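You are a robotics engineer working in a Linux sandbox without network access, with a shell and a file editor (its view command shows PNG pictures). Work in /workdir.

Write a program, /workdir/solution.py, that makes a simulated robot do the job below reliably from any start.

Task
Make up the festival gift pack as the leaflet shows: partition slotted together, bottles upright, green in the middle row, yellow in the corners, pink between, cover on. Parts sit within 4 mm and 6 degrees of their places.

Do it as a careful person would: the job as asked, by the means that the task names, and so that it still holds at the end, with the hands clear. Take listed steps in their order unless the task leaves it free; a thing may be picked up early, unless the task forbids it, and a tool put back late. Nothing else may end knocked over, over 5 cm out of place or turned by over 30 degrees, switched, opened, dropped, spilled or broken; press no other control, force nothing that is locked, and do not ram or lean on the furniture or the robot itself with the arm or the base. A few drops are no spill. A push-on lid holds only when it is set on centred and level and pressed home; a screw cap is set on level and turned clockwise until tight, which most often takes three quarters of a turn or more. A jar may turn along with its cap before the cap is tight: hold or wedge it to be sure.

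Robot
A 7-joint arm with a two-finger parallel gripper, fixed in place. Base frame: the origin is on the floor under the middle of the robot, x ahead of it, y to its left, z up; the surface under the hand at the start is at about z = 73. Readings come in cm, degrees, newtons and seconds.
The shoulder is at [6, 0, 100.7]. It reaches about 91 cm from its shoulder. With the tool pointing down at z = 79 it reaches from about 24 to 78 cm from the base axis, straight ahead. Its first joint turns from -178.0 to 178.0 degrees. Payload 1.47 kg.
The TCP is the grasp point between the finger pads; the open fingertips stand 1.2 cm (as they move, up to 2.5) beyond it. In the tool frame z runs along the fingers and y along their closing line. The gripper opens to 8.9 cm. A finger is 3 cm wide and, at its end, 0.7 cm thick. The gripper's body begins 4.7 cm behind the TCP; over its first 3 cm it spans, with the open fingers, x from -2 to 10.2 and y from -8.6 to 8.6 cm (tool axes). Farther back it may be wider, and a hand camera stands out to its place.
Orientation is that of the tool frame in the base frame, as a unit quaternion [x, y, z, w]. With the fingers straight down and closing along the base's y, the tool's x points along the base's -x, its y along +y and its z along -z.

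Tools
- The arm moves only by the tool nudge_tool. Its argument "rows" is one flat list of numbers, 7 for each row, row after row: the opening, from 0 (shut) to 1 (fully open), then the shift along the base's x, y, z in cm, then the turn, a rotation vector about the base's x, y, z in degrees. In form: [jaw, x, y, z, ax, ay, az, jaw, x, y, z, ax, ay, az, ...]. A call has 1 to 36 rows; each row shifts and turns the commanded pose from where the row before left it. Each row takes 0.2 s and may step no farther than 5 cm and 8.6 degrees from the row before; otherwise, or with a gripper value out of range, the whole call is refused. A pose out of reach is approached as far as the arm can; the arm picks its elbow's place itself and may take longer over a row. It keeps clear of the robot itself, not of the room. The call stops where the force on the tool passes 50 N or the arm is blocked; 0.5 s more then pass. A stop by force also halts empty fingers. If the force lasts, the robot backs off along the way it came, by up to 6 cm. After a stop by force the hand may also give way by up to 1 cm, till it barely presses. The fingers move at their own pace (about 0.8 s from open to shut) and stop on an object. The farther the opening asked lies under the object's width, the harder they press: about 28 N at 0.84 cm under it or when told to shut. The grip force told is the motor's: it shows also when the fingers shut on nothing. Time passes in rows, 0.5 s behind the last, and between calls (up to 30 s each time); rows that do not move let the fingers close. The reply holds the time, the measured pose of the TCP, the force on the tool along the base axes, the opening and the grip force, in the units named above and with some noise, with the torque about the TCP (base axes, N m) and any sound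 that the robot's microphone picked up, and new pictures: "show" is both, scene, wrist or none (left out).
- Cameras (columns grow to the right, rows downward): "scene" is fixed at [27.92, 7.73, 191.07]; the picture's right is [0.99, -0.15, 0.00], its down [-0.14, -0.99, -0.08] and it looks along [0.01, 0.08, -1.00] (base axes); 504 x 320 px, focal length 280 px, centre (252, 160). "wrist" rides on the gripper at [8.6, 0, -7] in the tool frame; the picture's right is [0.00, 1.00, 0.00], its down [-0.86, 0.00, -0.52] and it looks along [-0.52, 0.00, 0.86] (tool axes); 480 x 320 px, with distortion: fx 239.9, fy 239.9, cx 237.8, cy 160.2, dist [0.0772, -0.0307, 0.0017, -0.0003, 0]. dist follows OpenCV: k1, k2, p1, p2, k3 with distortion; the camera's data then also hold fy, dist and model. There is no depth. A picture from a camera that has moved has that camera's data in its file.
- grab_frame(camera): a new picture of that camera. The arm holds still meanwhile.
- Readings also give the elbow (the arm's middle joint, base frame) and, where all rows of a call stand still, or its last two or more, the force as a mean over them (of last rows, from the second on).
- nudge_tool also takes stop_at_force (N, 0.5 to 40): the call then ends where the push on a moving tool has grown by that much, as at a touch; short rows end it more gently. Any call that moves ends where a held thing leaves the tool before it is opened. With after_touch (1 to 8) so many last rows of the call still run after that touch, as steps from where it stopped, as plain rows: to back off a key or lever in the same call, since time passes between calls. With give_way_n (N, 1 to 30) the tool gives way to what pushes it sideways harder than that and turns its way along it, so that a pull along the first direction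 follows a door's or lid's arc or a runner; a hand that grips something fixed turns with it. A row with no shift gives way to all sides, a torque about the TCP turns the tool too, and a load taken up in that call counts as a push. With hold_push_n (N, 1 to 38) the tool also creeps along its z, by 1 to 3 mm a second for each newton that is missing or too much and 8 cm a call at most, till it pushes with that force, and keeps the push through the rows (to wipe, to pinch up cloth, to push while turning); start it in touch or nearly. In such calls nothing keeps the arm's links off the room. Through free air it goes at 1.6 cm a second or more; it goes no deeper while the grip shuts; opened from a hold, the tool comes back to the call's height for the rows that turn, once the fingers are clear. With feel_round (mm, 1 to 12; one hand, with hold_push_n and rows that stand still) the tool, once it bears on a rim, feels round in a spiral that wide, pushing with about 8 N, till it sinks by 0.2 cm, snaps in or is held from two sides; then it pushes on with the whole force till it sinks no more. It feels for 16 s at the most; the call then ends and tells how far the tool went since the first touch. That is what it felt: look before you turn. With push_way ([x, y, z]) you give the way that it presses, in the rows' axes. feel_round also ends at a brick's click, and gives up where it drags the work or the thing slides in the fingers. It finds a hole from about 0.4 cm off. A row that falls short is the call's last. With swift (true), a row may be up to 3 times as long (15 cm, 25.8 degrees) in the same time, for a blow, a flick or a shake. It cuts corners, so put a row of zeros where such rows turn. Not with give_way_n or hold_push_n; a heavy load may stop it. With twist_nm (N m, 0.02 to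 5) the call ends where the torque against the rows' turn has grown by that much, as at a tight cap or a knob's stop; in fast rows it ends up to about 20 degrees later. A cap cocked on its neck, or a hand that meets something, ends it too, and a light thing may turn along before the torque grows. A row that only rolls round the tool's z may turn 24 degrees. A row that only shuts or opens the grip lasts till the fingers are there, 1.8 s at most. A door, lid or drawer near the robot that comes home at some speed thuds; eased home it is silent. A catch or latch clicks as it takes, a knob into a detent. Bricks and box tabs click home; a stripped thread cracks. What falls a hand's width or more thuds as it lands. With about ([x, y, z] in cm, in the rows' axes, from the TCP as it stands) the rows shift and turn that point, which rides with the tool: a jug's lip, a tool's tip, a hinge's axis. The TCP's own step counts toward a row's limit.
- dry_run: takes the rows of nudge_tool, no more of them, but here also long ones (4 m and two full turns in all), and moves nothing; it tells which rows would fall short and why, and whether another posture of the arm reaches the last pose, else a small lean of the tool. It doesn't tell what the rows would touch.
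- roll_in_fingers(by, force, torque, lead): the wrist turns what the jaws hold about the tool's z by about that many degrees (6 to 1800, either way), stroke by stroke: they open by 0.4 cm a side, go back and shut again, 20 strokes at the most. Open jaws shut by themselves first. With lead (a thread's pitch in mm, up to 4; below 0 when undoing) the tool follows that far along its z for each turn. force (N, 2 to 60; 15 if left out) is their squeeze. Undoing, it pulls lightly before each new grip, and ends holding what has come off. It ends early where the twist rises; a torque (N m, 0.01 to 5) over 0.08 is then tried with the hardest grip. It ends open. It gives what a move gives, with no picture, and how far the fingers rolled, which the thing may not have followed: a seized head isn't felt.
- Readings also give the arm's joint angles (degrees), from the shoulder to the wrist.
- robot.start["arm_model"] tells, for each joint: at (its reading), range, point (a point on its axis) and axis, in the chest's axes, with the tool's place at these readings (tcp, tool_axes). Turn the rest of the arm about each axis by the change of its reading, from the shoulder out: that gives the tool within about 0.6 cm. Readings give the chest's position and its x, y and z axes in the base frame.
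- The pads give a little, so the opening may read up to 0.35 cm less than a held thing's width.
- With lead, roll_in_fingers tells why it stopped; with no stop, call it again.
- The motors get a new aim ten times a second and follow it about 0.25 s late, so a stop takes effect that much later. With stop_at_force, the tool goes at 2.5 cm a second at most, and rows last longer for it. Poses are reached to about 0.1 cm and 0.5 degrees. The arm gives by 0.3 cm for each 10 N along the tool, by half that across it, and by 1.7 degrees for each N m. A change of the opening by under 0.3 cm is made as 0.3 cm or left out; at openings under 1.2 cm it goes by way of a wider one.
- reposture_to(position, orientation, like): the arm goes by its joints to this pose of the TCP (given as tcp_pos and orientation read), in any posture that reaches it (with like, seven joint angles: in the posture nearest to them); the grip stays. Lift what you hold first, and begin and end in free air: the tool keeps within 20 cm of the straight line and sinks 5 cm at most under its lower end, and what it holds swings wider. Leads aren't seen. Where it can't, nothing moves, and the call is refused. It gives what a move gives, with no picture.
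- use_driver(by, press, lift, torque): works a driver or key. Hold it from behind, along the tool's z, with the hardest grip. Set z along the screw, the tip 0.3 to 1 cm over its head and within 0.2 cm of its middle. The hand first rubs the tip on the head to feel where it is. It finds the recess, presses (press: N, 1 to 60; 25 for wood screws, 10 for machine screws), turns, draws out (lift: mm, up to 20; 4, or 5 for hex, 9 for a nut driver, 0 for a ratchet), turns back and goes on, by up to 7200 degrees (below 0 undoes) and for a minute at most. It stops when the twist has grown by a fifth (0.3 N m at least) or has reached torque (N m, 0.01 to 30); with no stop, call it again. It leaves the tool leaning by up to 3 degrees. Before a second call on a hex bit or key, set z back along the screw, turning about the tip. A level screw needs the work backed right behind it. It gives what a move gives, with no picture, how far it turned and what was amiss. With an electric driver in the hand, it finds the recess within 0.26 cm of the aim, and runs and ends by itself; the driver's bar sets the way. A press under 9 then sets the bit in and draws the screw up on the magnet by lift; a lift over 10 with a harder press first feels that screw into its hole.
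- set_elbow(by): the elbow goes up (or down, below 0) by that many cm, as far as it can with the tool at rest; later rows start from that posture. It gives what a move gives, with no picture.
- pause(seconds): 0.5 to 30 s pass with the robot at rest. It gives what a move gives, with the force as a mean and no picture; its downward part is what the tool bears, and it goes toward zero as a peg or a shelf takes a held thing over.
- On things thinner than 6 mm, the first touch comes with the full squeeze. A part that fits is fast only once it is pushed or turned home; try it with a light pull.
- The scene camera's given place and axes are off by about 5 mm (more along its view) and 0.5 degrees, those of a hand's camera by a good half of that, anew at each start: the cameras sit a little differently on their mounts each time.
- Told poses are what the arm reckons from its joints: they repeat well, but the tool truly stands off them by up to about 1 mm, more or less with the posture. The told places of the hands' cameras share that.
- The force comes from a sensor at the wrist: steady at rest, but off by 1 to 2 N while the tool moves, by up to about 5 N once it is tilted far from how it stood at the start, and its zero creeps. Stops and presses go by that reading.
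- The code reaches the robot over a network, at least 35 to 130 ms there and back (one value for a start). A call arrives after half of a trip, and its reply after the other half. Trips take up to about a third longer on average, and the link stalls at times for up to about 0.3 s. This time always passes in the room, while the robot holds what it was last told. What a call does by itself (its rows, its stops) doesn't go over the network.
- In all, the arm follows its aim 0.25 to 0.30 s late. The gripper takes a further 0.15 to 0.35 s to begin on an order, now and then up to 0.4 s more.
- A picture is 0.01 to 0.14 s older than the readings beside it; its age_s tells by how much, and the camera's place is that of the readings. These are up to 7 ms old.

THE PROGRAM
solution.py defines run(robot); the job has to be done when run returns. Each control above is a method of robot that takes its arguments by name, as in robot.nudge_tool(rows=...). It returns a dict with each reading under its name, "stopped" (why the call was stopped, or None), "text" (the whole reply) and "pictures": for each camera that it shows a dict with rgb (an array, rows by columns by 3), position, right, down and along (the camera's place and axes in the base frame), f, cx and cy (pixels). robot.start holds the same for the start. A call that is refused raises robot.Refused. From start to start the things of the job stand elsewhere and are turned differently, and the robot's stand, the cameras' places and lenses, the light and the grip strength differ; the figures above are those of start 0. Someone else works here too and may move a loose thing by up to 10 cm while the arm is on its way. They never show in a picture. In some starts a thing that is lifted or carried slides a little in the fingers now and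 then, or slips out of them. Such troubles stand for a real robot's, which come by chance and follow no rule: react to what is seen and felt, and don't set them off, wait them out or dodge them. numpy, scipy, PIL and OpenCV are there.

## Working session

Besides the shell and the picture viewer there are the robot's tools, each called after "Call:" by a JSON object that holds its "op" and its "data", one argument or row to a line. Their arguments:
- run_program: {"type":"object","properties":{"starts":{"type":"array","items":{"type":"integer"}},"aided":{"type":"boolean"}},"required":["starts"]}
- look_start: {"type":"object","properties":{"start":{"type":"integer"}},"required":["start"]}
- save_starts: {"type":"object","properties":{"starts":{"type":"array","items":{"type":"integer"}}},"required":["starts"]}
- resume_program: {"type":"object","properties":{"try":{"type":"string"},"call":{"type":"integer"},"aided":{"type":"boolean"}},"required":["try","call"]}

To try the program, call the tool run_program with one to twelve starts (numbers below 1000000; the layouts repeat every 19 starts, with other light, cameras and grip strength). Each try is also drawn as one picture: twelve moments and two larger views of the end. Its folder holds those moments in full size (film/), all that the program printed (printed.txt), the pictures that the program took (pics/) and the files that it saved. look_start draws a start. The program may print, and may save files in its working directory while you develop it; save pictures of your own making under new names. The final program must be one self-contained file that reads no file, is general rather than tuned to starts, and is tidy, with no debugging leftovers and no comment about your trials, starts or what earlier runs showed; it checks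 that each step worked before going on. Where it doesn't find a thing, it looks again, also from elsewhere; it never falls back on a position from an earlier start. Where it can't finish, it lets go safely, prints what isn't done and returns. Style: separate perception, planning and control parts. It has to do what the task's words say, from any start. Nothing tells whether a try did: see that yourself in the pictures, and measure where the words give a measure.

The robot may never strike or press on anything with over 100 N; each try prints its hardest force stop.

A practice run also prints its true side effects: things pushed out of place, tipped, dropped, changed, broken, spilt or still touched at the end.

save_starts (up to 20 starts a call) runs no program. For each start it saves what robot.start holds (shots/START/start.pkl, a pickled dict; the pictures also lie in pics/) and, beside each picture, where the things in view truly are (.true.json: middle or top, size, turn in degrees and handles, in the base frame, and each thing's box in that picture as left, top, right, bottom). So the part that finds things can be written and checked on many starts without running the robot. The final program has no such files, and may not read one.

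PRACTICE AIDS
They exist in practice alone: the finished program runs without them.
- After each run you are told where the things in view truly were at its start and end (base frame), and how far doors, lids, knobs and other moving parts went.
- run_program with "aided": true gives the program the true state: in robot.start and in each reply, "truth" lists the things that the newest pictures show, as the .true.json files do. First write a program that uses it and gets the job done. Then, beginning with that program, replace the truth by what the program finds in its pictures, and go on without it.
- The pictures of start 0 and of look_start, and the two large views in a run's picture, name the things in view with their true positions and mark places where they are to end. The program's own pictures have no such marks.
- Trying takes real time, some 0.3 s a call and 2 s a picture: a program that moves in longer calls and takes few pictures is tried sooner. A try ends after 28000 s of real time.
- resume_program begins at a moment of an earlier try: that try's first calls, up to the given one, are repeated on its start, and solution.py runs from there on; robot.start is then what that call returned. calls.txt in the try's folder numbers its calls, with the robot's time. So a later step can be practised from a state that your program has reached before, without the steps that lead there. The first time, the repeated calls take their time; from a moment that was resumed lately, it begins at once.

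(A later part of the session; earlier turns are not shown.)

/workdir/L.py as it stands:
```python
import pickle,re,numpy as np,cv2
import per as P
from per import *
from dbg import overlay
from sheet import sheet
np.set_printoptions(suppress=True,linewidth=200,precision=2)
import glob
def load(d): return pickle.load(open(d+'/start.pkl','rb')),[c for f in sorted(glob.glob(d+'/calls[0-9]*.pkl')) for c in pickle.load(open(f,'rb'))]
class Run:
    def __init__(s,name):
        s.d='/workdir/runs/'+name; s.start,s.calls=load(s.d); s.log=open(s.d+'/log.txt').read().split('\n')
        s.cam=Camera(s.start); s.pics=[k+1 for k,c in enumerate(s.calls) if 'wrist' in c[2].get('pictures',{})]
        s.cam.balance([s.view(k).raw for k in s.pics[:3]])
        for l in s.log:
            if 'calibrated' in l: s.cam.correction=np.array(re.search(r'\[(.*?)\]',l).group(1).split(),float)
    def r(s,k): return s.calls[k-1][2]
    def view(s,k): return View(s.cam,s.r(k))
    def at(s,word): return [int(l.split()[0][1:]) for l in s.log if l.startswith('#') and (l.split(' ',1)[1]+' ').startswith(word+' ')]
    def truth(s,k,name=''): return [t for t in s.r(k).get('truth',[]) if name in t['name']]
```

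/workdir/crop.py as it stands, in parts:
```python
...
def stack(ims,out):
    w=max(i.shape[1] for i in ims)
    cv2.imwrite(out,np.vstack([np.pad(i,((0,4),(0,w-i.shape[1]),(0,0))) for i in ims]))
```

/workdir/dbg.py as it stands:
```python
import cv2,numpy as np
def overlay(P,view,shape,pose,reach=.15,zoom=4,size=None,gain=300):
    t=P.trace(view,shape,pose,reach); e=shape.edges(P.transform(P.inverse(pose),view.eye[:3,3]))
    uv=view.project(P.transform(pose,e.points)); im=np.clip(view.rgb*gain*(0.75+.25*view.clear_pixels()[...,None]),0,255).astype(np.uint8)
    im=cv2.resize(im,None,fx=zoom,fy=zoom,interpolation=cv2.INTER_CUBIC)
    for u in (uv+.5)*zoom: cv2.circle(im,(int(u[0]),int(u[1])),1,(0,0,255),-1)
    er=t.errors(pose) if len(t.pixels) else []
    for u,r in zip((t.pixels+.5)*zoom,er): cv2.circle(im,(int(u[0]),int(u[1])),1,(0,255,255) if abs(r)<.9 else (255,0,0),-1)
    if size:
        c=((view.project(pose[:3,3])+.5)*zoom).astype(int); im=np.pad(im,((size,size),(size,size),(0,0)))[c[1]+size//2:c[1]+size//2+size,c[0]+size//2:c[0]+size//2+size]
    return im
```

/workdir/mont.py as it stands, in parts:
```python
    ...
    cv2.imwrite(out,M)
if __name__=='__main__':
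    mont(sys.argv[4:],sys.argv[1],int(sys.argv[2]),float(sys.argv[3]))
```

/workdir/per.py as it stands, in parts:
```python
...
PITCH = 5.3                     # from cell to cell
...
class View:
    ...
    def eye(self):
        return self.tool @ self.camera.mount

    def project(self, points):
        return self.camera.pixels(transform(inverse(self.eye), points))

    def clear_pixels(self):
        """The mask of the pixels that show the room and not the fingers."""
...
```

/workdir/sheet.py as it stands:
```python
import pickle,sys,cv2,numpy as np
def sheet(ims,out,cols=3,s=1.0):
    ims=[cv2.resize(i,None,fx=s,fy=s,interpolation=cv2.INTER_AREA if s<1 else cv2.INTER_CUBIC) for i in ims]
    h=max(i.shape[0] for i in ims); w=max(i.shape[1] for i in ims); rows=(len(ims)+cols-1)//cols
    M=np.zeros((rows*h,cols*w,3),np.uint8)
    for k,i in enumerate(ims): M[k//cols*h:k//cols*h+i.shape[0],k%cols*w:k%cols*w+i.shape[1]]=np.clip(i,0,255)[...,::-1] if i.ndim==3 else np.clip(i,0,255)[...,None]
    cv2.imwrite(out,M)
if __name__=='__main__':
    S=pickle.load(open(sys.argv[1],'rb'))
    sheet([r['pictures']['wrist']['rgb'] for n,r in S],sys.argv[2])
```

View /workdir/v/a.png

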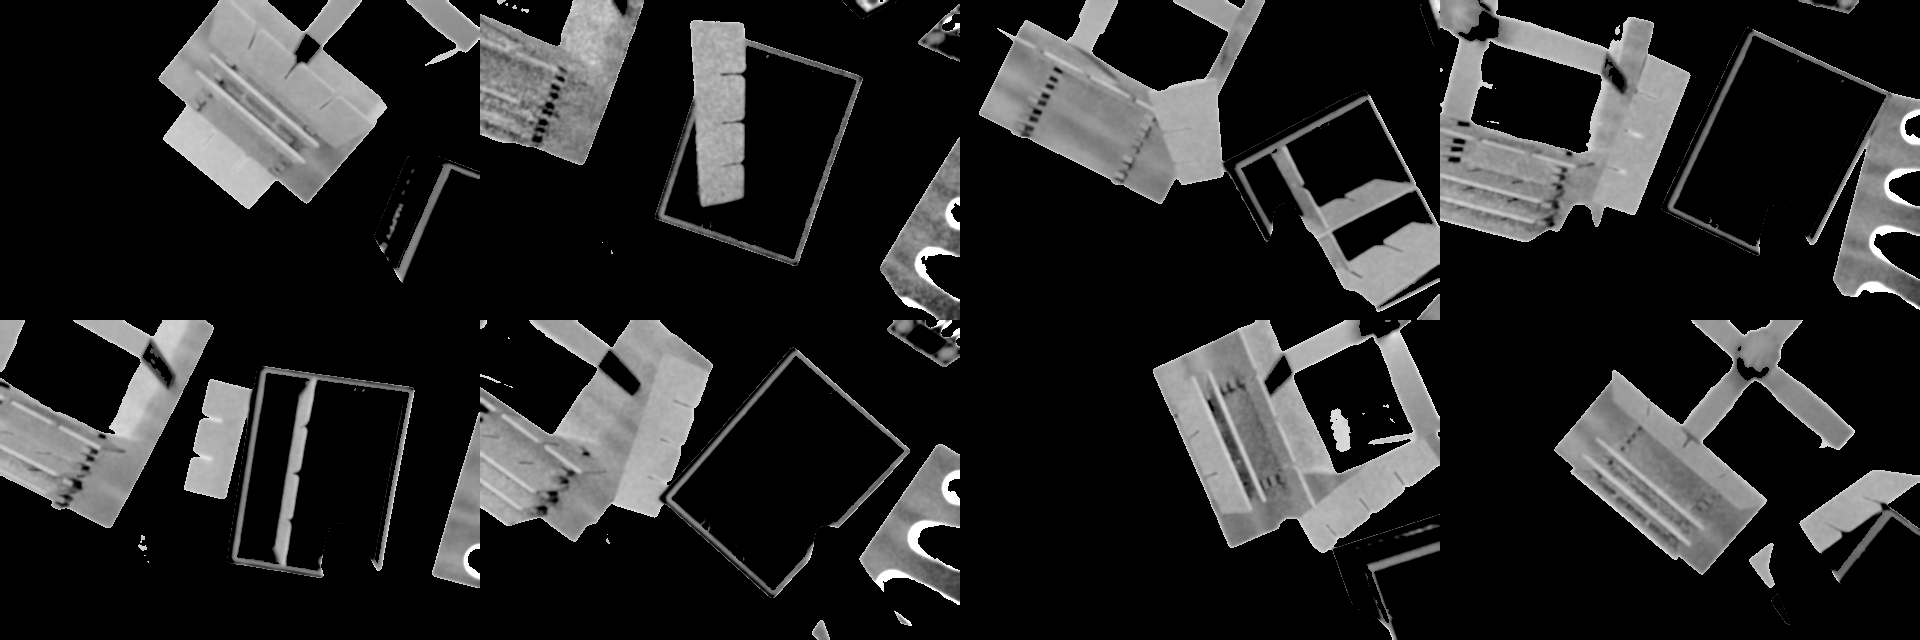

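```bash
cd /workdir && cat > proto.py <<'E'
from L import *
import itertools,time
STRIP_SLOTS={'long':[(x,1) for x in (-PITCH,0,PITCH)],'short':[(x,-1) for x in (-PITCH/2,PITCH/2)]}
STRIP_HALF={'long':10.3,'short':7.65}
def rays(view,uv):
    c=view.camera
    K=np.array([[c.focal[0],0,c.centre[0]],[0,c.focal[1],c.centre[1]],[0,0,1]])
    xy=cv2.undistortPoints(uv.reshape(-1,1,2).astype(float),K,c.distortion).reshape(uv.shape)
    return np.concatenate([xy,np.ones_like(xy[...,:1])],-1)@view.eye[:3,:3].T
def tanness(rgb):
    r,g,b=np.moveaxis(rgb+0.01,-1,0)
    return np.clip(1.6-np.hypot((g/r-0.87)/0.035,(b/r-0.67)/0.08),0,1)
def segments(view):
    im=cv2.GaussianBlur(view.rgb,(0,0),0.8)
    near=cv2.dilate((tanness(cv2.blur(im,(3,3)))>.5).astype(np.uint8),np.ones((5,5),np.uint8))*view.clear_pixels()
    out=[]
    for ch in (0,2):
        g=np.clip(255+110*np.log(im[...,ch]+0.03),0,255).astype(np.uint8)
        e=cv2.createLineSegmentDetector().detect(g)[0].reshape(-1,2,2)
        mid=e.mean(1).astype(int)
        out.append(e[(np.linalg.norm(e[:,0]-e[:,1],axis=1)>16)&(near[mid[:,1].clip(0,319),mid[:,0].clip(0,479)]>0)])
    return np.vstack(out)
def edge_map(view):
    im=np.log(cv2.GaussianBlur(view.rgb,(0,0),0.9)+0.03)
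    return np.stack([cv2.Sobel(im,-1,1,0),cv2.Sobel(im,-1,0,1)],-1)/8     # H W 3 2
def lookup(view,image,points):
    uv=np.rint(view.project(points)).astype(int)
    return image[uv[...,1].clip(0,image.shape[0]-1),uv[...,0].clip(0,image.shape[1]-1)]
def lines3d(views,table):
    segs=[rays(v,segments(v)) for v in views]; out=[]
    for i,j in itertools.permutations(range(len(views)),2):
        a,b=segs[i],segs[j]; ea,eb=views[i].eye[:3,3],views[j].eye[:3,3]
        n=np.cross(b[:,0],b[:,1]); n/=np.linalg.norm(n,axis=1,keepdims=True)
        t=(n@(eb-ea))[None,:,None]/np.einsum('iek,jk->ije',a,n)
        P=ea+t[...,None]*a[:,None]
        mid=P.mean(2)-eb
        ok=((P[...,2]>table-.5)&(P[...,2]<table+13)).all(2)
        ok&=(np.einsum('ijk,jk->ij',np.cross(b[None,:,0],mid),n)>0)&(np.einsum('ijk,jk->ij',np.cross(mid,b[None,:,1]),n)>0)
        out.append(P[ok])
    P=np.vstack(out); d=P[:,1]-P[:,0]; l=np.linalg.norm(d,axis=1)
    return P[(l<21.5)&(np.abs(d[:,2])<.6*l)],[len(s) for s in segs]
if __name__=='__main__':
    R=Run('020_start0'); views=[R.view(k) for k in range(86,90)]
    t=time.time(); P,n=lines3d(views,73.05); print(len(P),n,time.time()-t)
    ims=[]
    for n,k in (('020_start0',86),('020_start0',41),('020_start1',27),('020_start8',42),('020_start5',27),('020_start2',44)):
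        v=Run(n).view(k); im=np.ascontiguousarray(np.clip(v.rgb*320,0,255).astype(np.uint8))
        for a,b in segments(v): cv2.line(im,tuple(a.astype(int)),tuple(b.astype(int)),(0,0,255),1)
        ims.append(im)
    sheet(ims,'v/a.png',3,1.25)
E
python proto.py
```

```text
3005 [86, 84, 92, 88] 0.15326380729675293
```

View /workdir/v/a.png

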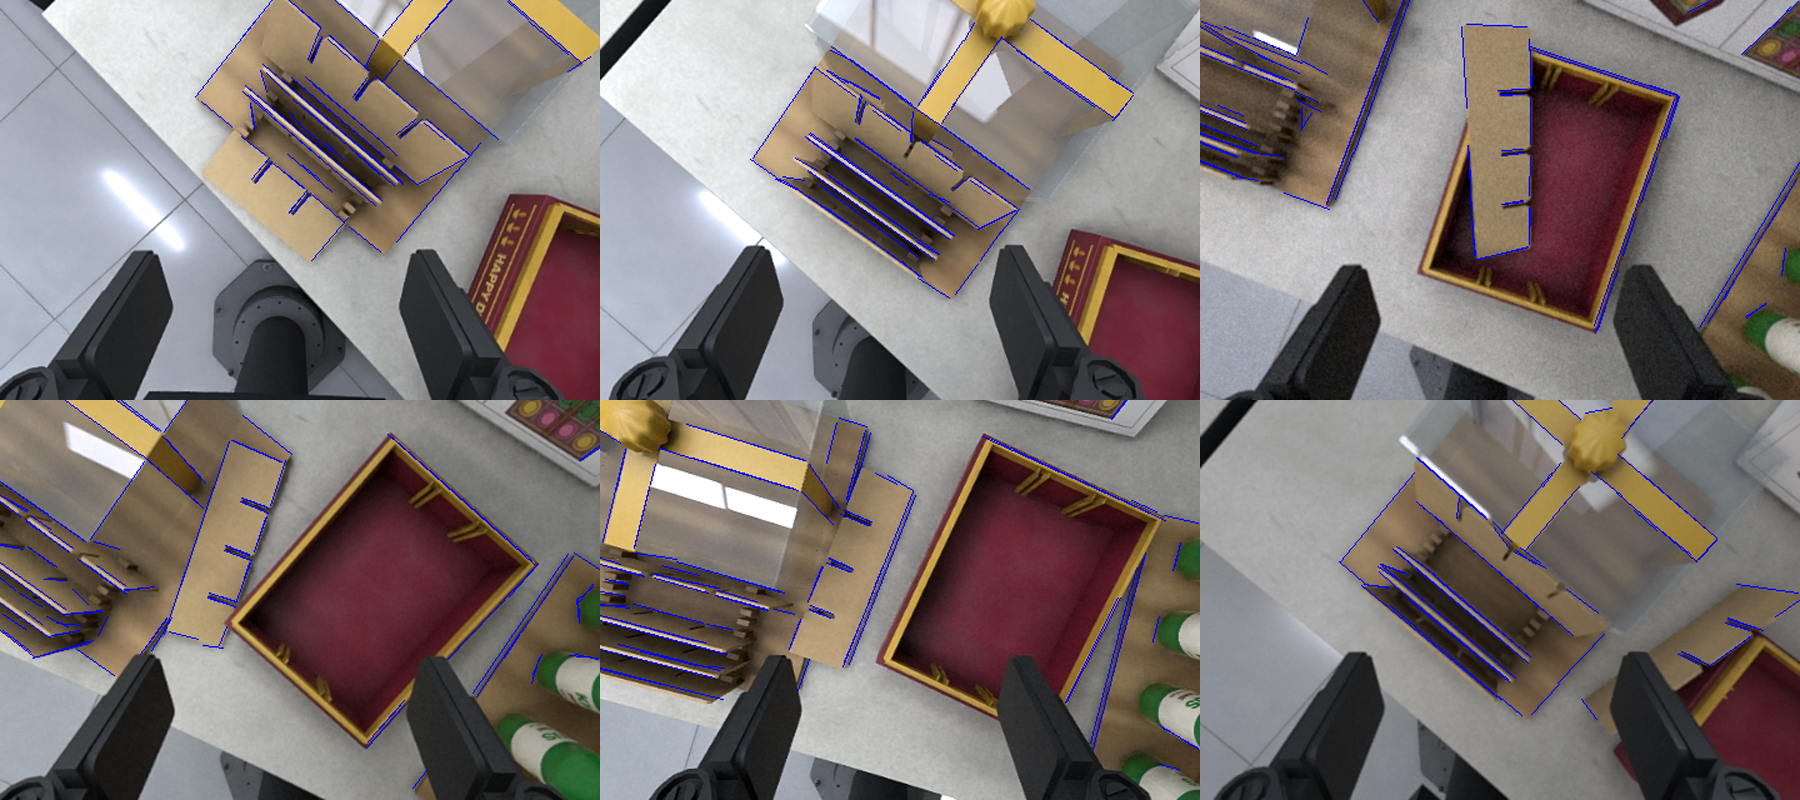

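```bash
cd /workdir && ls && wc -l src/*.py && cat build.sh && cat src/a_head.py
```

```text
L.py
build.sh
crop.py
dbg.py
e1.py
e2.py
e3.py
e4.py
ed.py
endcheck.py
final.py
g1.py
g2.py
g3.py
mont.py
moved.py
moves.py
per.py
pics
proto.py
rep.py
runs
sheet.py
shots
show.py
solution.py
src
src_v1
start0
t0.py
t1.py
t2.py
t20.py
t21.py
t22.py
t23.py
t24.py
t25.py
t26.py
t27.py
t28.py
t29.py
t3.py
t30.py
t31.py
t32.py
t33.py
t34.py
t4.py
t40.py
t41.py
t42.py
t5.py
t6.py
t7.py
t8.py
t9.py
v
x0.npy
x1.npy
xlib.py
  121 src/a_head.py
  539 src/b_see.py
  265 src/c_plan.py
  548 src/d_ctl.py
   16 src/x_exp.py
   34 src/y_drop.py
   38 src/z_dev.py
 1561 total
#!/bin/bash
# dev build: solution.py with logging.  "./build.sh final": the clean program.  "./build.sh drop SEED [extra.py]": drops parts on purpose
cd /workdir; cat src/a_head.py src/b_see.py src/c_plan.py src/d_ctl.py > /tmp/all.py
grep -v '^ *note(' /tmp/all.py > final.py
(cat /tmp/all.py; printf '\n\ndef note(*words):\n    pass\n') > per.py
if [ "$1" = final ]; then cp final.py solution.py
elif [ "$1" = drop ]; then (cat /tmp/all.py src/y_drop.py $3; echo "SEED = $2"; cat src/z_dev.py) > solution.py
else cat /tmp/all.py src/z_dev.py > solution.py; fi
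python -c "import solution, final, per"
"""Makes up the festival gift pack: partition, twelve bottles, cover.

Lengths are in cm, angles in degrees, forces in N. A pose is a 4 x 4 matrix in
the base frame. A part's own frame sits in the middle of its top face, with x
along its length and z up.
"""
import contextlib
import math
from dataclasses import dataclass

import cv2
import numpy as np
from scipy.ndimage import gaussian_filter1d, map_coordinates
from scipy.optimize import least_squares
from scipy.spatial.transform import Rotation

# =============================================================================
# The parts and the hand
# =============================================================================
TABLE_Z = 73.0                  # first guess; the base gives the true height
BOARD = 0.8                     # thickness of the boards that the parts wait on

BASE_HEIGHT = 6.0               # the base's frame is level with its gold lip
BASE_DEPTH = 5.2
LIP_HALF = (10.45, 7.8)
LIP_SECTION = np.array([[0, 0], [0, -1.0], [0.3, 0], [0.6, -0.45], [0.6, -1.0]])
LEDGE_DEPTH = 1.0               # the cover stands on the ledge round the lip
PITCH = 5.3                     # from cell to cell

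STRIP_HEIGHT = 6.0
STRIP_THICKNESS = 0.3
STRIP_SPACING = 2.3             # in the rack
STRIP_TOPS = {                  # the stretches of each strip's upper edge
    'long': [(-10.25, -5.8), (-4.8, -0.5), (0.5, 4.8), (5.8, 10.25)],
    'short': [(-7.55, 7.55)],
}

BOTTLE_COUNT = 12
BOTTLE_HEIGHT = 12.4
CAP_RADIUS = 1.41               # at the rim of its top
CAP_ROUNDING = 0.1              # how far that rim lies under the top
BOTTLE_PROFILE = ([0, 1.8, 2.2, 5.0, BOTTLE_HEIGHT], [1.5, 1.5, 1.3, 2.25, 2.25])
COLOURS = ('green', 'pink', 'yellow')

COVER_HEIGHT = 9.0
COVER_HALF = (11.45, 8.8)
RIBBON_HALF_WIDTH = 1.1
KNOB_RADIUS = 1.85

FULL_GAP = 8.88
FINGER_HALF_WIDTH = 1.5
FINGERTIP = 2.45                # how far nearly shut fingers reach beyond the TCP


# =============================================================================
# Geometry
# =============================================================================
def frame(position=(0, 0, 0), yaw=0.0, turn=None):
    """The pose at a position, turned by yaw about z or by a Rotation."""
    pose = np.eye(4)
    if turn is None:
        turn = Rotation.from_euler('z', yaw, degrees=True)
    pose[:3, :3] = turn.as_matrix()
    pose[:3, 3] = position
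    return pose


def small_move(six):
    """The pose for a shift and a rotation vector."""
    return frame(six[:3], turn=Rotation.from_rotvec(six[3:], degrees=True))


def shifted(pose, shift):
    """The pose moved along the base's axes."""
    return frame(shift) @ pose


def raised(pose, height):
    return shifted(pose, (0, 0, height))


def inverse(pose):
    return np.linalg.inv(pose)


def transform(pose, points):
    return np.asarray(points, float) @ pose[:3, :3].T + pose[:3, 3]


def rotation_of(pose):
    return Rotation.from_matrix(pose[:3, :3])


def yaw_of(pose):
    """The yaw, taken from the y axis so that a lean about y doesn't change it."""
    return math.degrees(math.atan2(-pose[0, 1], pose[1, 1]))


def tilt_of(pose):
    return math.degrees(math.acos(min(1.0, abs(pose[2, 2]))))


def wrap(angle, period=360.0):
    return (angle + period / 2) % period - period / 2


def unit(angle):
    """The level unit vector at an angle from x."""
    return np.array([math.cos(math.radians(angle)), math.sin(math.radians(angle)), 0.0])


def nearest_way_round(pose, yaw):
    """The pose of a part whose two ends are alike, named so that its yaw is nearest to the one given."""
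    return pose @ frame(yaw=180 * round(wrap(yaw - yaw_of(pose)) / 180))


def apart(a, b):
    """The level distance between two poses."""
    return float(np.linalg.norm(a[:2, 3] - b[:2, 3]))
```

```bash
cd /workdir && cat src/b_see.py
```

```text
# =============================================================================
# Perception: the wrist camera
# =============================================================================
def tool_pose(reply):
    return frame(reply['tcp_pos'], turn=Rotation.from_quat(reply['orientation']))


def camera_axes(picture):
    return Rotation.from_matrix(np.column_stack([picture[k] for k in ('right', 'down', 'along')]))


def past_bottles(eye, points, bottles):
    """Which lines of sight miss all of the bottles."""
    depths = np.linspace(0, BOTTLE_HEIGHT, 14)
    radii = np.interp(depths, *BOTTLE_PROFILE) + 0.2
    rays = points - eye
    clear = np.ones(len(points), bool)
    for bottle in bottles:
        axis = transform(bottle, np.outer(-depths, [0, 0, 1]))
        share = (axis[:, 2, None] - eye[2]) / np.minimum(rays[:, 2], -0.01)
        miss = np.linalg.norm(eye[:2] + share[..., None] * rays[:, :2] - axis[:, None, :2], axis=2)
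        clear &= ~((miss < radii[:, None]) & (share > 0) & (share < 1.02)).any(0)
    return clear


def past_ribbon(eye, points, cover):
    """Which lines of sight miss the ribbon and the knob on the cover's top."""
    eye, points = transform(inverse(cover), eye), transform(inverse(cover), points)
    hits = np.abs(eye[:2] + (points - eye)[:, :2] * eye[2] / np.maximum(eye[2] - points[:, 2:], 0.01))
    return (hits.min(1) > RIBBON_HALF_WIDTH + 0.15) & (np.hypot(*hits.T) > KNOB_RADIUS + 1.0)


class Camera:
    """The wrist camera: its lens, its seat on the hand and its colour balance."""

    def __init__(self, reply):
        picture = reply['pictures']['wrist']
        self.height, self.width = picture['rgb'].shape[:2]
        self.focal = np.array([picture['f'], picture.get('fy', picture['f'])], float)
        self.centre = np.array([picture['cx'], picture['cy']], float) - 0.5
        self.distortion = np.array(picture.get('dist', np.zeros(5)), float)
        self.told_mount = inverse(tool_pose(reply)) @ frame(picture['position'], turn=camera_axes(picture))
        self.correction = np.zeros(6)
        self.gain = np.ones(3)
        self.balance([picture['rgb']])

    @property
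    def mount(self):
        return self.told_mount @ small_move(self.correction)

    def balance(self, images):
        """Sets the gains so that the room's greys come out as an even 0.5."""
        pixels = np.vstack([cv2.blur(image, (5, 5))[::4, ::4].reshape(-1, 3) for image in images]).astype(float)
        pixels = pixels[pixels.sum(1) >= np.median(pixels.sum(1))] + 1
        tint = np.log(pixels / pixels.mean(1, keepdims=True))
        off_grey = np.abs(tint - np.median(tint, 0)).sum(1)
        self.gain = 0.5 / np.median(pixels[off_grey <= np.median(off_grey)], 0)

    def pixels(self, points):
        """Where points, given in the camera's frame, fall in the picture."""
        depth = np.maximum(points[..., 2], 1e-3)
        x, y = np.clip(points[..., 0] / depth, -1.4, 1.4), np.clip(points[..., 1] / depth, -1.1, 1.1)
        k1, k2, p1, p2, k3 = self.distortion
        r2 = x * x + y * y
        radial = 1 + r2 * (k1 + r2 * (k2 + r2 * k3))
        bent = np.stack([x * radial + 2 * p1 * x * y + p2 * (r2 + 2 * x * x),
                         y * radial + p1 * (r2 + 2 * y * y) + 2 * p2 * x * y], -1)
        return bent * self.focal + self.centre


class View:
    """One wrist picture with the pose that it was taken from."""

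    def __init__(self, camera, reply):
        picture = reply['pictures']['wrist']
        self.camera = camera
        self.raw = picture['rgb']
        self.gap = reply['finger_gap']
        self.tool = frame(reply['tcp_pos'], turn=camera_axes(picture) * rotation_of(camera.told_mount).inv())
        self.bottles = []       # poses of the bottles that may be in the line of sight
        self.cover = None       # pose of the cover, if the view goes through it

    @property
    def rgb(self):
        return (self.raw * self.camera.gain).astype(np.float32)

    @property
    def eye(self):
        return self.tool @ self.camera.mount

    def project(self, points):
        return self.camera.pixels(transform(inverse(self.eye), points))

    def clear_pixels(self):
        """The mask of the pixels that show the room and not the fingers."""
        mask = np.zeros(self.raw.shape[:2], np.uint8)
        mask[2:-2, 2:-2] = 1
        inner = self.gap / 2 - 0.15
        tip = np.interp(self.gap, [4.0, FULL_GAP], [FINGERTIP, 1.2]) + 0.15
        to_camera = inverse(self.camera.mount)
        for side in (1, -1):
            for levels in (((tip, 1.1), (tip - 3.5, 1.7)), ((tip - 3.5, 1.9), (-5.0, 4.5))):
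                corners = [(x, side * y, z) for z, thick in levels for x in (-1.7, 1.7) for y in (inner, inner + thick)]
                hull = cv2.convexHull(self.camera.pixels(transform(to_camera, corners)).astype(np.int32))
                cv2.fillConvexPoly(mask, hull, 0)
        return mask

    def sees(self, points):
        """Which points are in the picture and hidden by nothing that is known."""
        uv = self.project(points)
        seen = map_coordinates(self.clear_pixels(), [uv[:, 1], uv[:, 0]], order=0) > 0
        seen &= past_bottles(self.eye[:3, 3], points, self.bottles)
        if self.cover is not None:
            seen &= past_ribbon(self.eye[:3, 3], points, self.cover)
        return seen

    def plan(self, plane, half, step):
        """The picture laid out on a plane's x-y rectangle, and the mask of what it covers."""
        xs, ys = (np.arange(-round(h / step), round(h / step) + 1) * step for h in half)
        grid = np.stack([*np.meshgrid(xs, ys), np.zeros((len(ys), len(xs)))], -1)
        u, v = np.moveaxis(self.project(transform(plane, grid)).astype(np.float32), -1, 0)
        image = cv2.remap(self.rgb, u, v, cv2.INTER_LINEAR, borderMode=cv2.BORDER_REPLICATE)
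        return image, cv2.remap(self.clear_pixels(), u, v, cv2.INTER_NEAREST) > 0

    def footprint(self, z):
        """A level plane and half sizes that take in most of what the picture shows at a height."""
        eye = self.eye
        height = eye[2, 3] - z
        rays = np.array([[x, y, 1] for x in (-1, 1) for y in (-0.67, 0.67)]) @ eye[:3, :3].T
        plane = frame((*eye[:2, 3], z), yaw_of(self.tool))
        corners = (rays * height / np.maximum(-rays[:, 2:], 0.6)) @ plane[:3, :3]
        low, high = corners.min(0)[:2], corners.max(0)[:2]
        return plane @ frame((*(low + high) / 2, 0)), (high - low) / 2


# =============================================================================
# Perception: fitting a part's outline to the edges in the pictures
# =============================================================================
def brightness(rgb):
    return rgb.mean(-1)


def goldness(rgb):
    return rgb[..., 1] - rgb[..., 2]


def yellowness(rgb):
    return (rgb[..., 0] + rgb[..., 1]) / 2 - rgb[..., 2]


@dataclass
class Edges:
    """Points on a part's outline, with the outward normal and the tangent at each."""
    points: np.ndarray
    normals: np.ndarray
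    tangents: np.ndarray

    @staticmethod
    def level(rows):
        points, normals = (np.array(column, float) for column in zip(*rows))
        return Edges(points, normals, np.cross(normals, [0, 0, 1]))

    def only(self, chosen):
        return Edges(self.points[chosen], self.normals[chosen], self.tangents[chosen])


@dataclass
class BaseShape:
    """Both outlines of the gold lip, as far as the packed bottles leave them in sight."""
    bottles: list

    @staticmethod
    def feature(rgb):
        return goldness(rgb)

    def edges(self, eye):
        rows = []
        for side in range(4):
            out, along = unit(90 * side), unit(90 * side + 90)
            half, length = LIP_HALF[side % 2], LIP_HALF[1 - side % 2]
            section = LIP_SECTION + [half, 0]
            slopes = (section[:, 0] - eye @ out) / (eye[2] - section[:, 1])
            for (reach, z), sign in ((section[slopes.argmax()], 1), (section[slopes.argmin()], -1)):
                for t in np.arange(-length + 0.7, length - 0.6, 0.5):
                    at_rib = side % 2 == 0 and abs(abs(t) - PITCH / 2) < 1.3
                    if not (at_rib and sign < 0):
                        rows.append((out * reach + along * t + [0, 0, z], out * sign))
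        edges = Edges.level(rows)
        return edges.only(past_bottles(eye, edges.points, self.bottles))


class CoverShape:
    """The ribbon's cross on the cover's top."""

    @staticmethod
    def feature(rgb):
        return yellowness(rgb)

    @staticmethod
    def edges(eye):
        rows = []
        for arm in range(4):
            out, across = unit(90 * arm), unit(90 * arm + 90)
            for t in np.arange(3.0, COVER_HALF[arm % 2] - 0.4, 0.4):
                rows += [(out * t + across * side * RIBBON_HALF_WIDTH, across * side) for side in (1, -1)]
            if eye @ out < COVER_HALF[arm % 2] - 1.0:
                rows += [(out * COVER_HALF[arm % 2] + across * t, out) for t in (-0.6, -0.2, 0.2, 0.6)]
        return Edges.level(rows)


@dataclass
class StripShape:
    """The bright upper edge of a strip."""
    kind: str

    @staticmethod
    def feature(rgb):
        return brightness(rgb)

    def edges(self, eye):
        rows = []
        for start, end in STRIP_TOPS[self.kind]:
            for x in np.arange(start + 0.3, end - 0.2, 0.4):
                rows += [((x, side * STRIP_THICKNESS / 2, 0), (0, side, 0)) for side in (1, -1)]
            for y in (-0.05, 0, 0.05):
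                rows += [((start, y, 0), (-1, 0, 0)), ((end, y, 0), (1, 0, 0))]
        return Edges.level(rows)


@dataclass
class CapShape:
    """The rim of a cap's top, or those of several caps."""
    centres: tuple = ((0, 0, 0),)

    @staticmethod
    def feature(rgb):
        return rgb

    def edges(self, eye):
        return Edges.level([(centre + CAP_RADIUS * unit(angle) - [0, 0, CAP_ROUNDING], unit(angle))
                            for centre in self.centres for angle in range(0, 360, 6)])


@dataclass
class Trace:
    """Where a picture shows the edges that a pose predicts."""
    view: View
    sought: Edges               # in the part's frame
    found: Edges
    pixels: np.ndarray
    across: np.ndarray          # unit normals in the picture

    def errors(self, pose):
        return ((self.view.project(transform(pose, self.found.points)) - self.pixels) * self.across).sum(1)


def sample(image, uv):
    """A grey or colour image's values between its pixels."""
    if image.ndim == 3:
        return np.stack([sample(channel, uv) for channel in np.moveaxis(image, -1, 0)], -1)
    return map_coordinates(image, [uv[..., 1], uv[..., 0]], order=1, mode='nearest')


def trace(view, shape, pose, reach):
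    """Seeks, within reach of each outline point, where the shape's feature falls off or its own colour ends."""
    eye = view.eye[:3, 3]
    edges = shape.edges(transform(inverse(pose), eye))
    edges = edges.only(view.sees(transform(pose, edges.points)))
    points = edges.points
    if not len(points):
        return Trace(view, edges, edges, np.zeros((0, 2)), np.zeros((0, 2)))
    uv, ahead, outside = (view.project(transform(pose, points + 0.05 * d)) for d in (0, edges.tangents, edges.normals))
    across = (ahead - uv)[:, ::-1] * [1, -1]
    across *= np.sign(((outside - uv) * across).sum(1))[:, None] / (np.linalg.norm(across, axis=1)[:, None] + 1e-9)
    limit = np.maximum(1.5, reach * view.camera.focal[0] / np.linalg.norm(transform(pose, points) - eye, axis=1))
    steps = np.arange(-limit.max() - 2.5, limit.max() + 2.6, 0.25)
    line = uv[:, None] + steps[None, :, None] * across[:, None]
    feature = shape.feature(view.rgb)
    beside = across[:, None, ::-1] * [0.7, -0.7]
    profile = np.mean([sample(feature, line + k * beside) for k in (-1, 0, 1)], 0)
    if profile.ndim == 3:
        inside = profile[:, :4].mean(1, keepdims=True)
        change = np.linalg.norm(profile - inside, axis=2) / (np.linalg.norm(inside, axis=2) + 0.05)
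        profile = -0.5 * np.tanh(change / 0.5)
    fall = -4 * gaussian_filter1d(profile, 2.5, axis=1, order=1)
    best = np.where(np.abs(steps) <= limit[:, None], fall, -1).argmax(1)
    before, peak, after = (fall[np.arange(len(best)), best + k] for k in (-1, 0, 1))
    found = (peak > 0.008) & (peak >= before) & (peak >= after)
    offset = steps[best] + 0.125 * (before - after) / np.minimum(before - 2 * peak + after, -1e-9)
    return Trace(view, edges, edges.only(found), (uv + offset[:, None] * across)[found], across[found])


@dataclass
class Fit:
    """A fitted pose and how well the pictures bear it out."""
    pose: np.ndarray
    support: float              # the share of the outline in sight that lies on an edge, in x or y, whichever is worse
    matches: int
    doubt: np.ndarray           # the standard error of each of the six coordinates

    def holds(self, support=0.55, matches=25):
        return self.support > support and self.matches > matches


def fit(views, shape, pose, slack, reaches=(0.6, 0.3, 0.15)):
    """Moves a pose onto the edges; slack tells how free each of its own six coordinates is."""
    slack = np.array(slack, float)
    free = slack > 0
    move = np.zeros(6)

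    def moved(values):
        move[free] = values
        return pose @ small_move(move)

    def errors(values):
        return np.hstack([t.errors(moved(values)) for t in traces] + [0.3 * values / slack[free]])

    values = np.zeros(free.sum())
    for reach in reaches:
        traces = [trace(view, shape, moved(values), reach) for view in views]
        result = least_squares(errors, values, loss='cauchy', f_scale=max(0.5, 2.5 * reach), x_scale=slack[free])
        values = result.x
    matched = np.vstack([t.found.normals for t in traces])[np.abs(result.fun[:-len(values)]) < 0.9, :2]
    sought = np.vstack([t.sought.normals for t in traces])[:, :2]
    support = ((matched ** 2).sum(0) + 1) / ((sought ** 2).sum(0) + 1)
    doubt = np.zeros(6)
    doubt[free] = 0.5 * np.sqrt(np.diag(np.linalg.inv(result.jac.T @ result.jac + np.diag(0.25 / slack[free] ** 2))))
    return Fit(moved(values), support[free[:2]].min(), len(matched), doubt)


def calibrate(camera, views, base):
    """Finds the camera's true seat, and the base's pose, from views all round the empty base."""
    shape = BaseShape([])

    def apply(values):
        camera.correction = values[:6]
        return base @ frame(values[6:9], values[9])

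    def errors(values):
        pose = apply(values)
        return np.hstack([t.errors(pose) for t in traces] + [0.75 * values[:6]])

    values = np.r_[camera.correction, np.zeros(4)]
    own = [fit([view], shape, base, (1, 1, 1, 0.5, 0.5, 2), (1.0, 0.5, 0.25)) for view in views]
    traces = [trace(view, shape, f.pose, 0.15) for view, f in zip(views, own) if f.support > 0.5]
    for scale in (3.0, 0.5):
        values = least_squares(errors, values, loss='cauchy', f_scale=scale).x
    return fit(views, shape, apply(values), (1, 1, 1, 0, 0, 2), (0.15,))


# =============================================================================
# Perception: finding the parts
# =============================================================================
def top_hat(image, size):
    """What stands out as narrower than size pixels."""
    kernel = cv2.getStructuringElement(cv2.MORPH_ELLIPSE, (int(size) | 1, int(size) | 1))
    return cv2.morphologyEx(image, cv2.MORPH_TOPHAT, kernel)


def stencil(pattern, radius, step, yaw):
    """A matched filter, turned by yaw, for a pattern that gives (weight, region) pairs over x and y."""
    ticks = np.arange(-round(radius / step), round(radius / step) + 1) * step
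    u, v = np.meshgrid(ticks, ticks)
    c, s = unit(yaw)[:2]
    return sum(weight * region / region.sum() for weight, region in pattern(c * u + s * v, c * v - s * u))


def match(image, plane, step, pattern, radius, yaws, count=1, spacing=3.0):
    """The best places of a pattern in a plan, as (score, pose), best first."""
    scores = np.array([cv2.filter2D(image, -1, stencil(pattern, radius, step, yaw), borderType=cv2.BORDER_CONSTANT)
                       for yaw in yaws])
    best, turn = scores.max(0), scores.argmax(0)
    return [(score, plane @ frame((x, y, 0), yaws[turn[row, column]]))
            for score, x, y, row, column in peaks(best, step, count, spacing)]


def peaks(score, step, count, spacing):
    """The highest points of a score map, as (score, x, y, row, column)."""
    score, found = score.astype(np.float32), []
    for _ in range(count):
        _, value, _, (column, row) = cv2.minMaxLoc(score)
        found.append((value, (column - score.shape[1] // 2) * step, (row - score.shape[0] // 2) * step, row, column))
        cv2.circle(score, (column, row), round(spacing / step), -1.0, -1)
    return found


def lip_pattern(x, y):
    outside = np.maximum(np.abs(x) - LIP_HALF[0], np.abs(y) - LIP_HALF[1]) - 0.3
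    return [(1, np.abs(outside) < 0.35), (-1, np.abs(np.abs(outside) - 1.1) < 0.3)]


def ribbon_pattern(x, y):
    x, y = np.abs(x), np.abs(y)
    off = np.minimum(x, y)
    within = (x < COVER_HALF[0]) & (y < COVER_HALF[1])
    beyond = ~within & (x < COVER_HALF[0] + 2.5) & (y < COVER_HALF[1] + 2.5) & (off < RIBBON_HALF_WIDTH)
    return [(1, within & (off < RIBBON_HALF_WIDTH)), (-0.8, within & (off > 1.4) & (off < 2.4)), (-0.2, beyond)]


def rack_pattern(x, y):
    off = np.abs(wrap(y, STRIP_SPACING))
    within = (np.abs(x) < 7.5) & (np.abs(y) < 2.5 * STRIP_SPACING)
    return [(1, within & (off < 0.25)), (-1, within & (off > 0.55))]


def strip_pattern(kind):
    end = STRIP_TOPS[kind][-1][1]

    def pattern(x, y):
        on_top = np.any([(x > low) & (x < high) for low, high in STRIP_TOPS[kind]], 0)
        on_line = np.abs(y) < STRIP_THICKNESS / 2
        beside = on_top & (np.abs(np.abs(y) - 0.5) < 0.15)
        past = [(-0.6, on_line & (side * x > end + 0.3) & (side * x < end + 2.0)) for side in (1, -1)]
        return [(1, on_line & on_top), (-1, beside)] + past
    return pattern


def find_base(view, z, yaw=0.0, bottles=()):
    """The base anywhere in a view, its lip at about height z and its ends nearest to yaw, or None."""
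    step = 0.3
    plane, half = view.footprint(z)
    image, known = view.plan(plane, half, step)
    red, green, blue = np.moveaxis(cv2.GaussianBlur(image, (0, 0), 1.0), -1, 0)
    maroon = cv2.dilate(((red > 1.35 * green) & (blue > 0.85 * green)).astype(np.uint8), np.ones((7, 7), np.uint8))
    lip = np.clip(top_hat(goldness(image), 1.6 / step) / 0.12, 0, 1) * maroon * known
    for score, pose in match(lip, plane, step, lip_pattern, 15.0, np.arange(0, 180, 3.0), count=2):
        if score > 0.12:
            found = fit([view], BaseShape(bottles), nearest_way_round(pose, yaw), (1, 1, 0.5, 0, 0, 3), (0.8, 0.4, 0.15))
            if found.holds(matches=50) and found.doubt[:2].max() < 0.05:
                return found
    return None


def find_cover(view, z):
    """The cover anywhere in a view, its top at about height z, or None."""
    step = 0.3
    plane, half = view.footprint(z)
    image, known = view.plan(plane, half, step)
    ribbon = np.clip(top_hat(goldness(image), 4.0 / step) / 0.15, 0, 1) * known
    for score, pose in match(ribbon, plane, step, ribbon_pattern, 14.5, np.arange(0, 180, 3.0), count=2):
        if score > 0.25:
            fits = [fit([view], CoverShape, pose @ frame(yaw=turn), (1, 1, 0.5, 0, 0, 3), (0.8, 0.4, 0.15))
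                    for turn in (0, 90)]
            found = max(fits, key=lambda f: f.support)
            if found.holds(0.65, 70):
                return found
    return None


def strip_ridges(image, known, step):
    """How much each point of a plan looks like the narrow tan edge of a strip."""
    red, green, blue = np.moveaxis(cv2.GaussianBlur(image, (0, 0), 0.1 / step), -1, 0)
    tan = (red > 1.12 * blue) & (green > 1.03 * blue) & (red > green) & (red < 1.5 * green)
    grey = (red < 1.1 * blue) & (red > 0.25)
    return np.clip(top_hat(brightness(image) * np.where(grey, 0.5, 1).astype(np.float32), 0.9 / step) / 0.12, 0, 1) * tan * known


def find_rack(view, z):
    """The pose of the middle of the row of strips in a view, as (score, pose), or None."""
    step = 0.2
    plane, half = view.footprint(z)
    ridges = strip_ridges(*view.plan(plane, half, step), step)
    (score, pose), = match(ridges, plane, step, rack_pattern, 9.6, np.arange(0, 180, 3.0))
    return (score, pose) if score > 0.5 else None


def find_strips(view, near, half, turn):
    """The standing strips round a pose, turned from it by up to turn, as (kind, pose)."""
    step = 0.1
    ridges = strip_ridges(*view.plan(near, np.add(half, 12.5), step), step)
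    yaws = np.arange(-turn, turn + 0.1, 1.5)
    guesses = [(score, kind, pose) for kind in STRIP_TOPS
               for score, pose in match(ridges, near, step, strip_pattern(kind), 12.5, yaws, count=12, spacing=1.5)]
    strips = []
    for score, kind, pose in sorted(guesses, key=lambda guess: -guess[0]):
        offsets = [transform(inverse(other), pose[:3, 3]) for _, other in strips]
        if score > 0.3 and not any(abs(y) < 0.9 and abs(x) < 15 for x, y, _ in offsets):
            strips.append((kind, pose))
    return strips


def colour_masks(rgb):
    """Where an image has each of the bottles' colours, in the order of COLOURS."""
    red, green, blue = np.moveaxis(rgb, -1, 0)
    return np.array([(green > 1.2 * red) & (green > 1.1 * blue),
                     (red > 1.3 * green) & (blue > 1.1 * green),
                     (green > 1.85 * blue) & (red > green) & (red < 1.5 * green)]) & (rgb.max(-1) > 0.12)


def cap_scores(view, plane, half, step):
    """For each point of a plan, how well a plain disc of a cap's size fits there: a map for each colour."""
    image, known = view.plan(plane, half, step)
    image = cv2.GaussianBlur(image, (0, 0), 0.08 / step)
    size = round(1.4 / step) | 1
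    middle = cv2.blur(image, (size, size))
    level = np.linalg.norm(middle, axis=-1) + 0.05

    def difference(offset):
        shift = np.float32([[1, 0, -offset[0] / step], [0, 1, -offset[1] / step]])
        there = cv2.warpAffine(image, shift, known.shape[::-1], borderMode=cv2.BORDER_REPLICATE)
        return np.linalg.norm(there - middle, axis=-1) / level

    def evidence(out):
        inside, outside = difference(out * (CAP_RADIUS - 0.42)), difference(out * (CAP_RADIUS + 0.33))
        return np.clip(outside / 0.15, 0, 1) - np.clip(inside / 0.2 - 0.4, 0, 1)

    whole = cv2.erode(known.astype(np.uint8), np.ones((2 * size, 2 * size), np.uint8))
    return np.mean([evidence(unit(angle)) for angle in range(0, 360, 20)], 0) * whole * colour_masks(middle)


def find_caps(views, plane, half):
    """The caps near a plane's height, as (colour, Fit). Of several views, at least two have to show each."""
    step = 0.15
    maps = [cap_scores(view, plane, half, step) for view in views]
    slack = (1, 1, 0.5 if len(views) > 1 else 0, 0, 0, 0)
    caps = []
    for colour, scores in zip(COLOURS, zip(*maps)):
        widened = [(cv2.dilate(score, np.ones((5, 5), np.uint8)) + score) / 2 for score in scores]
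        for score, x, y, _, _ in peaks(np.sort(widened, 0)[-2:].min(0), step, 8, 2.5):
            if score > 0.6:
                found = fit(views, CapShape(), plane @ frame((x, y, 0)), slack, (0.3, 0.15))
                if found.holds():
                    caps.append((colour, found))
    return caps


def fit_cap(views, guess):
    """The best fit of one cap, from starts all round a guess."""
    starts = [guess] + [shifted(guess, 0.5 * unit(angle)) for angle in range(0, 360, 60)]
    return max((fit(views, CapShape(), start, (0.5, 0.5, 0.5, 0, 0, 0), (0.4, 0.2, 0.1)) for start in starts),
               key=lambda found: found.support)


def colour_at(view, pose):
    """Which of the bottles' colours a view shows at a pose, or None."""
    masks = colour_masks(view.plan(pose, (0.6, 0.6), 0.15)[0].mean((0, 1)))
    return COLOURS[masks.argmax()] if masks.any() else None
```

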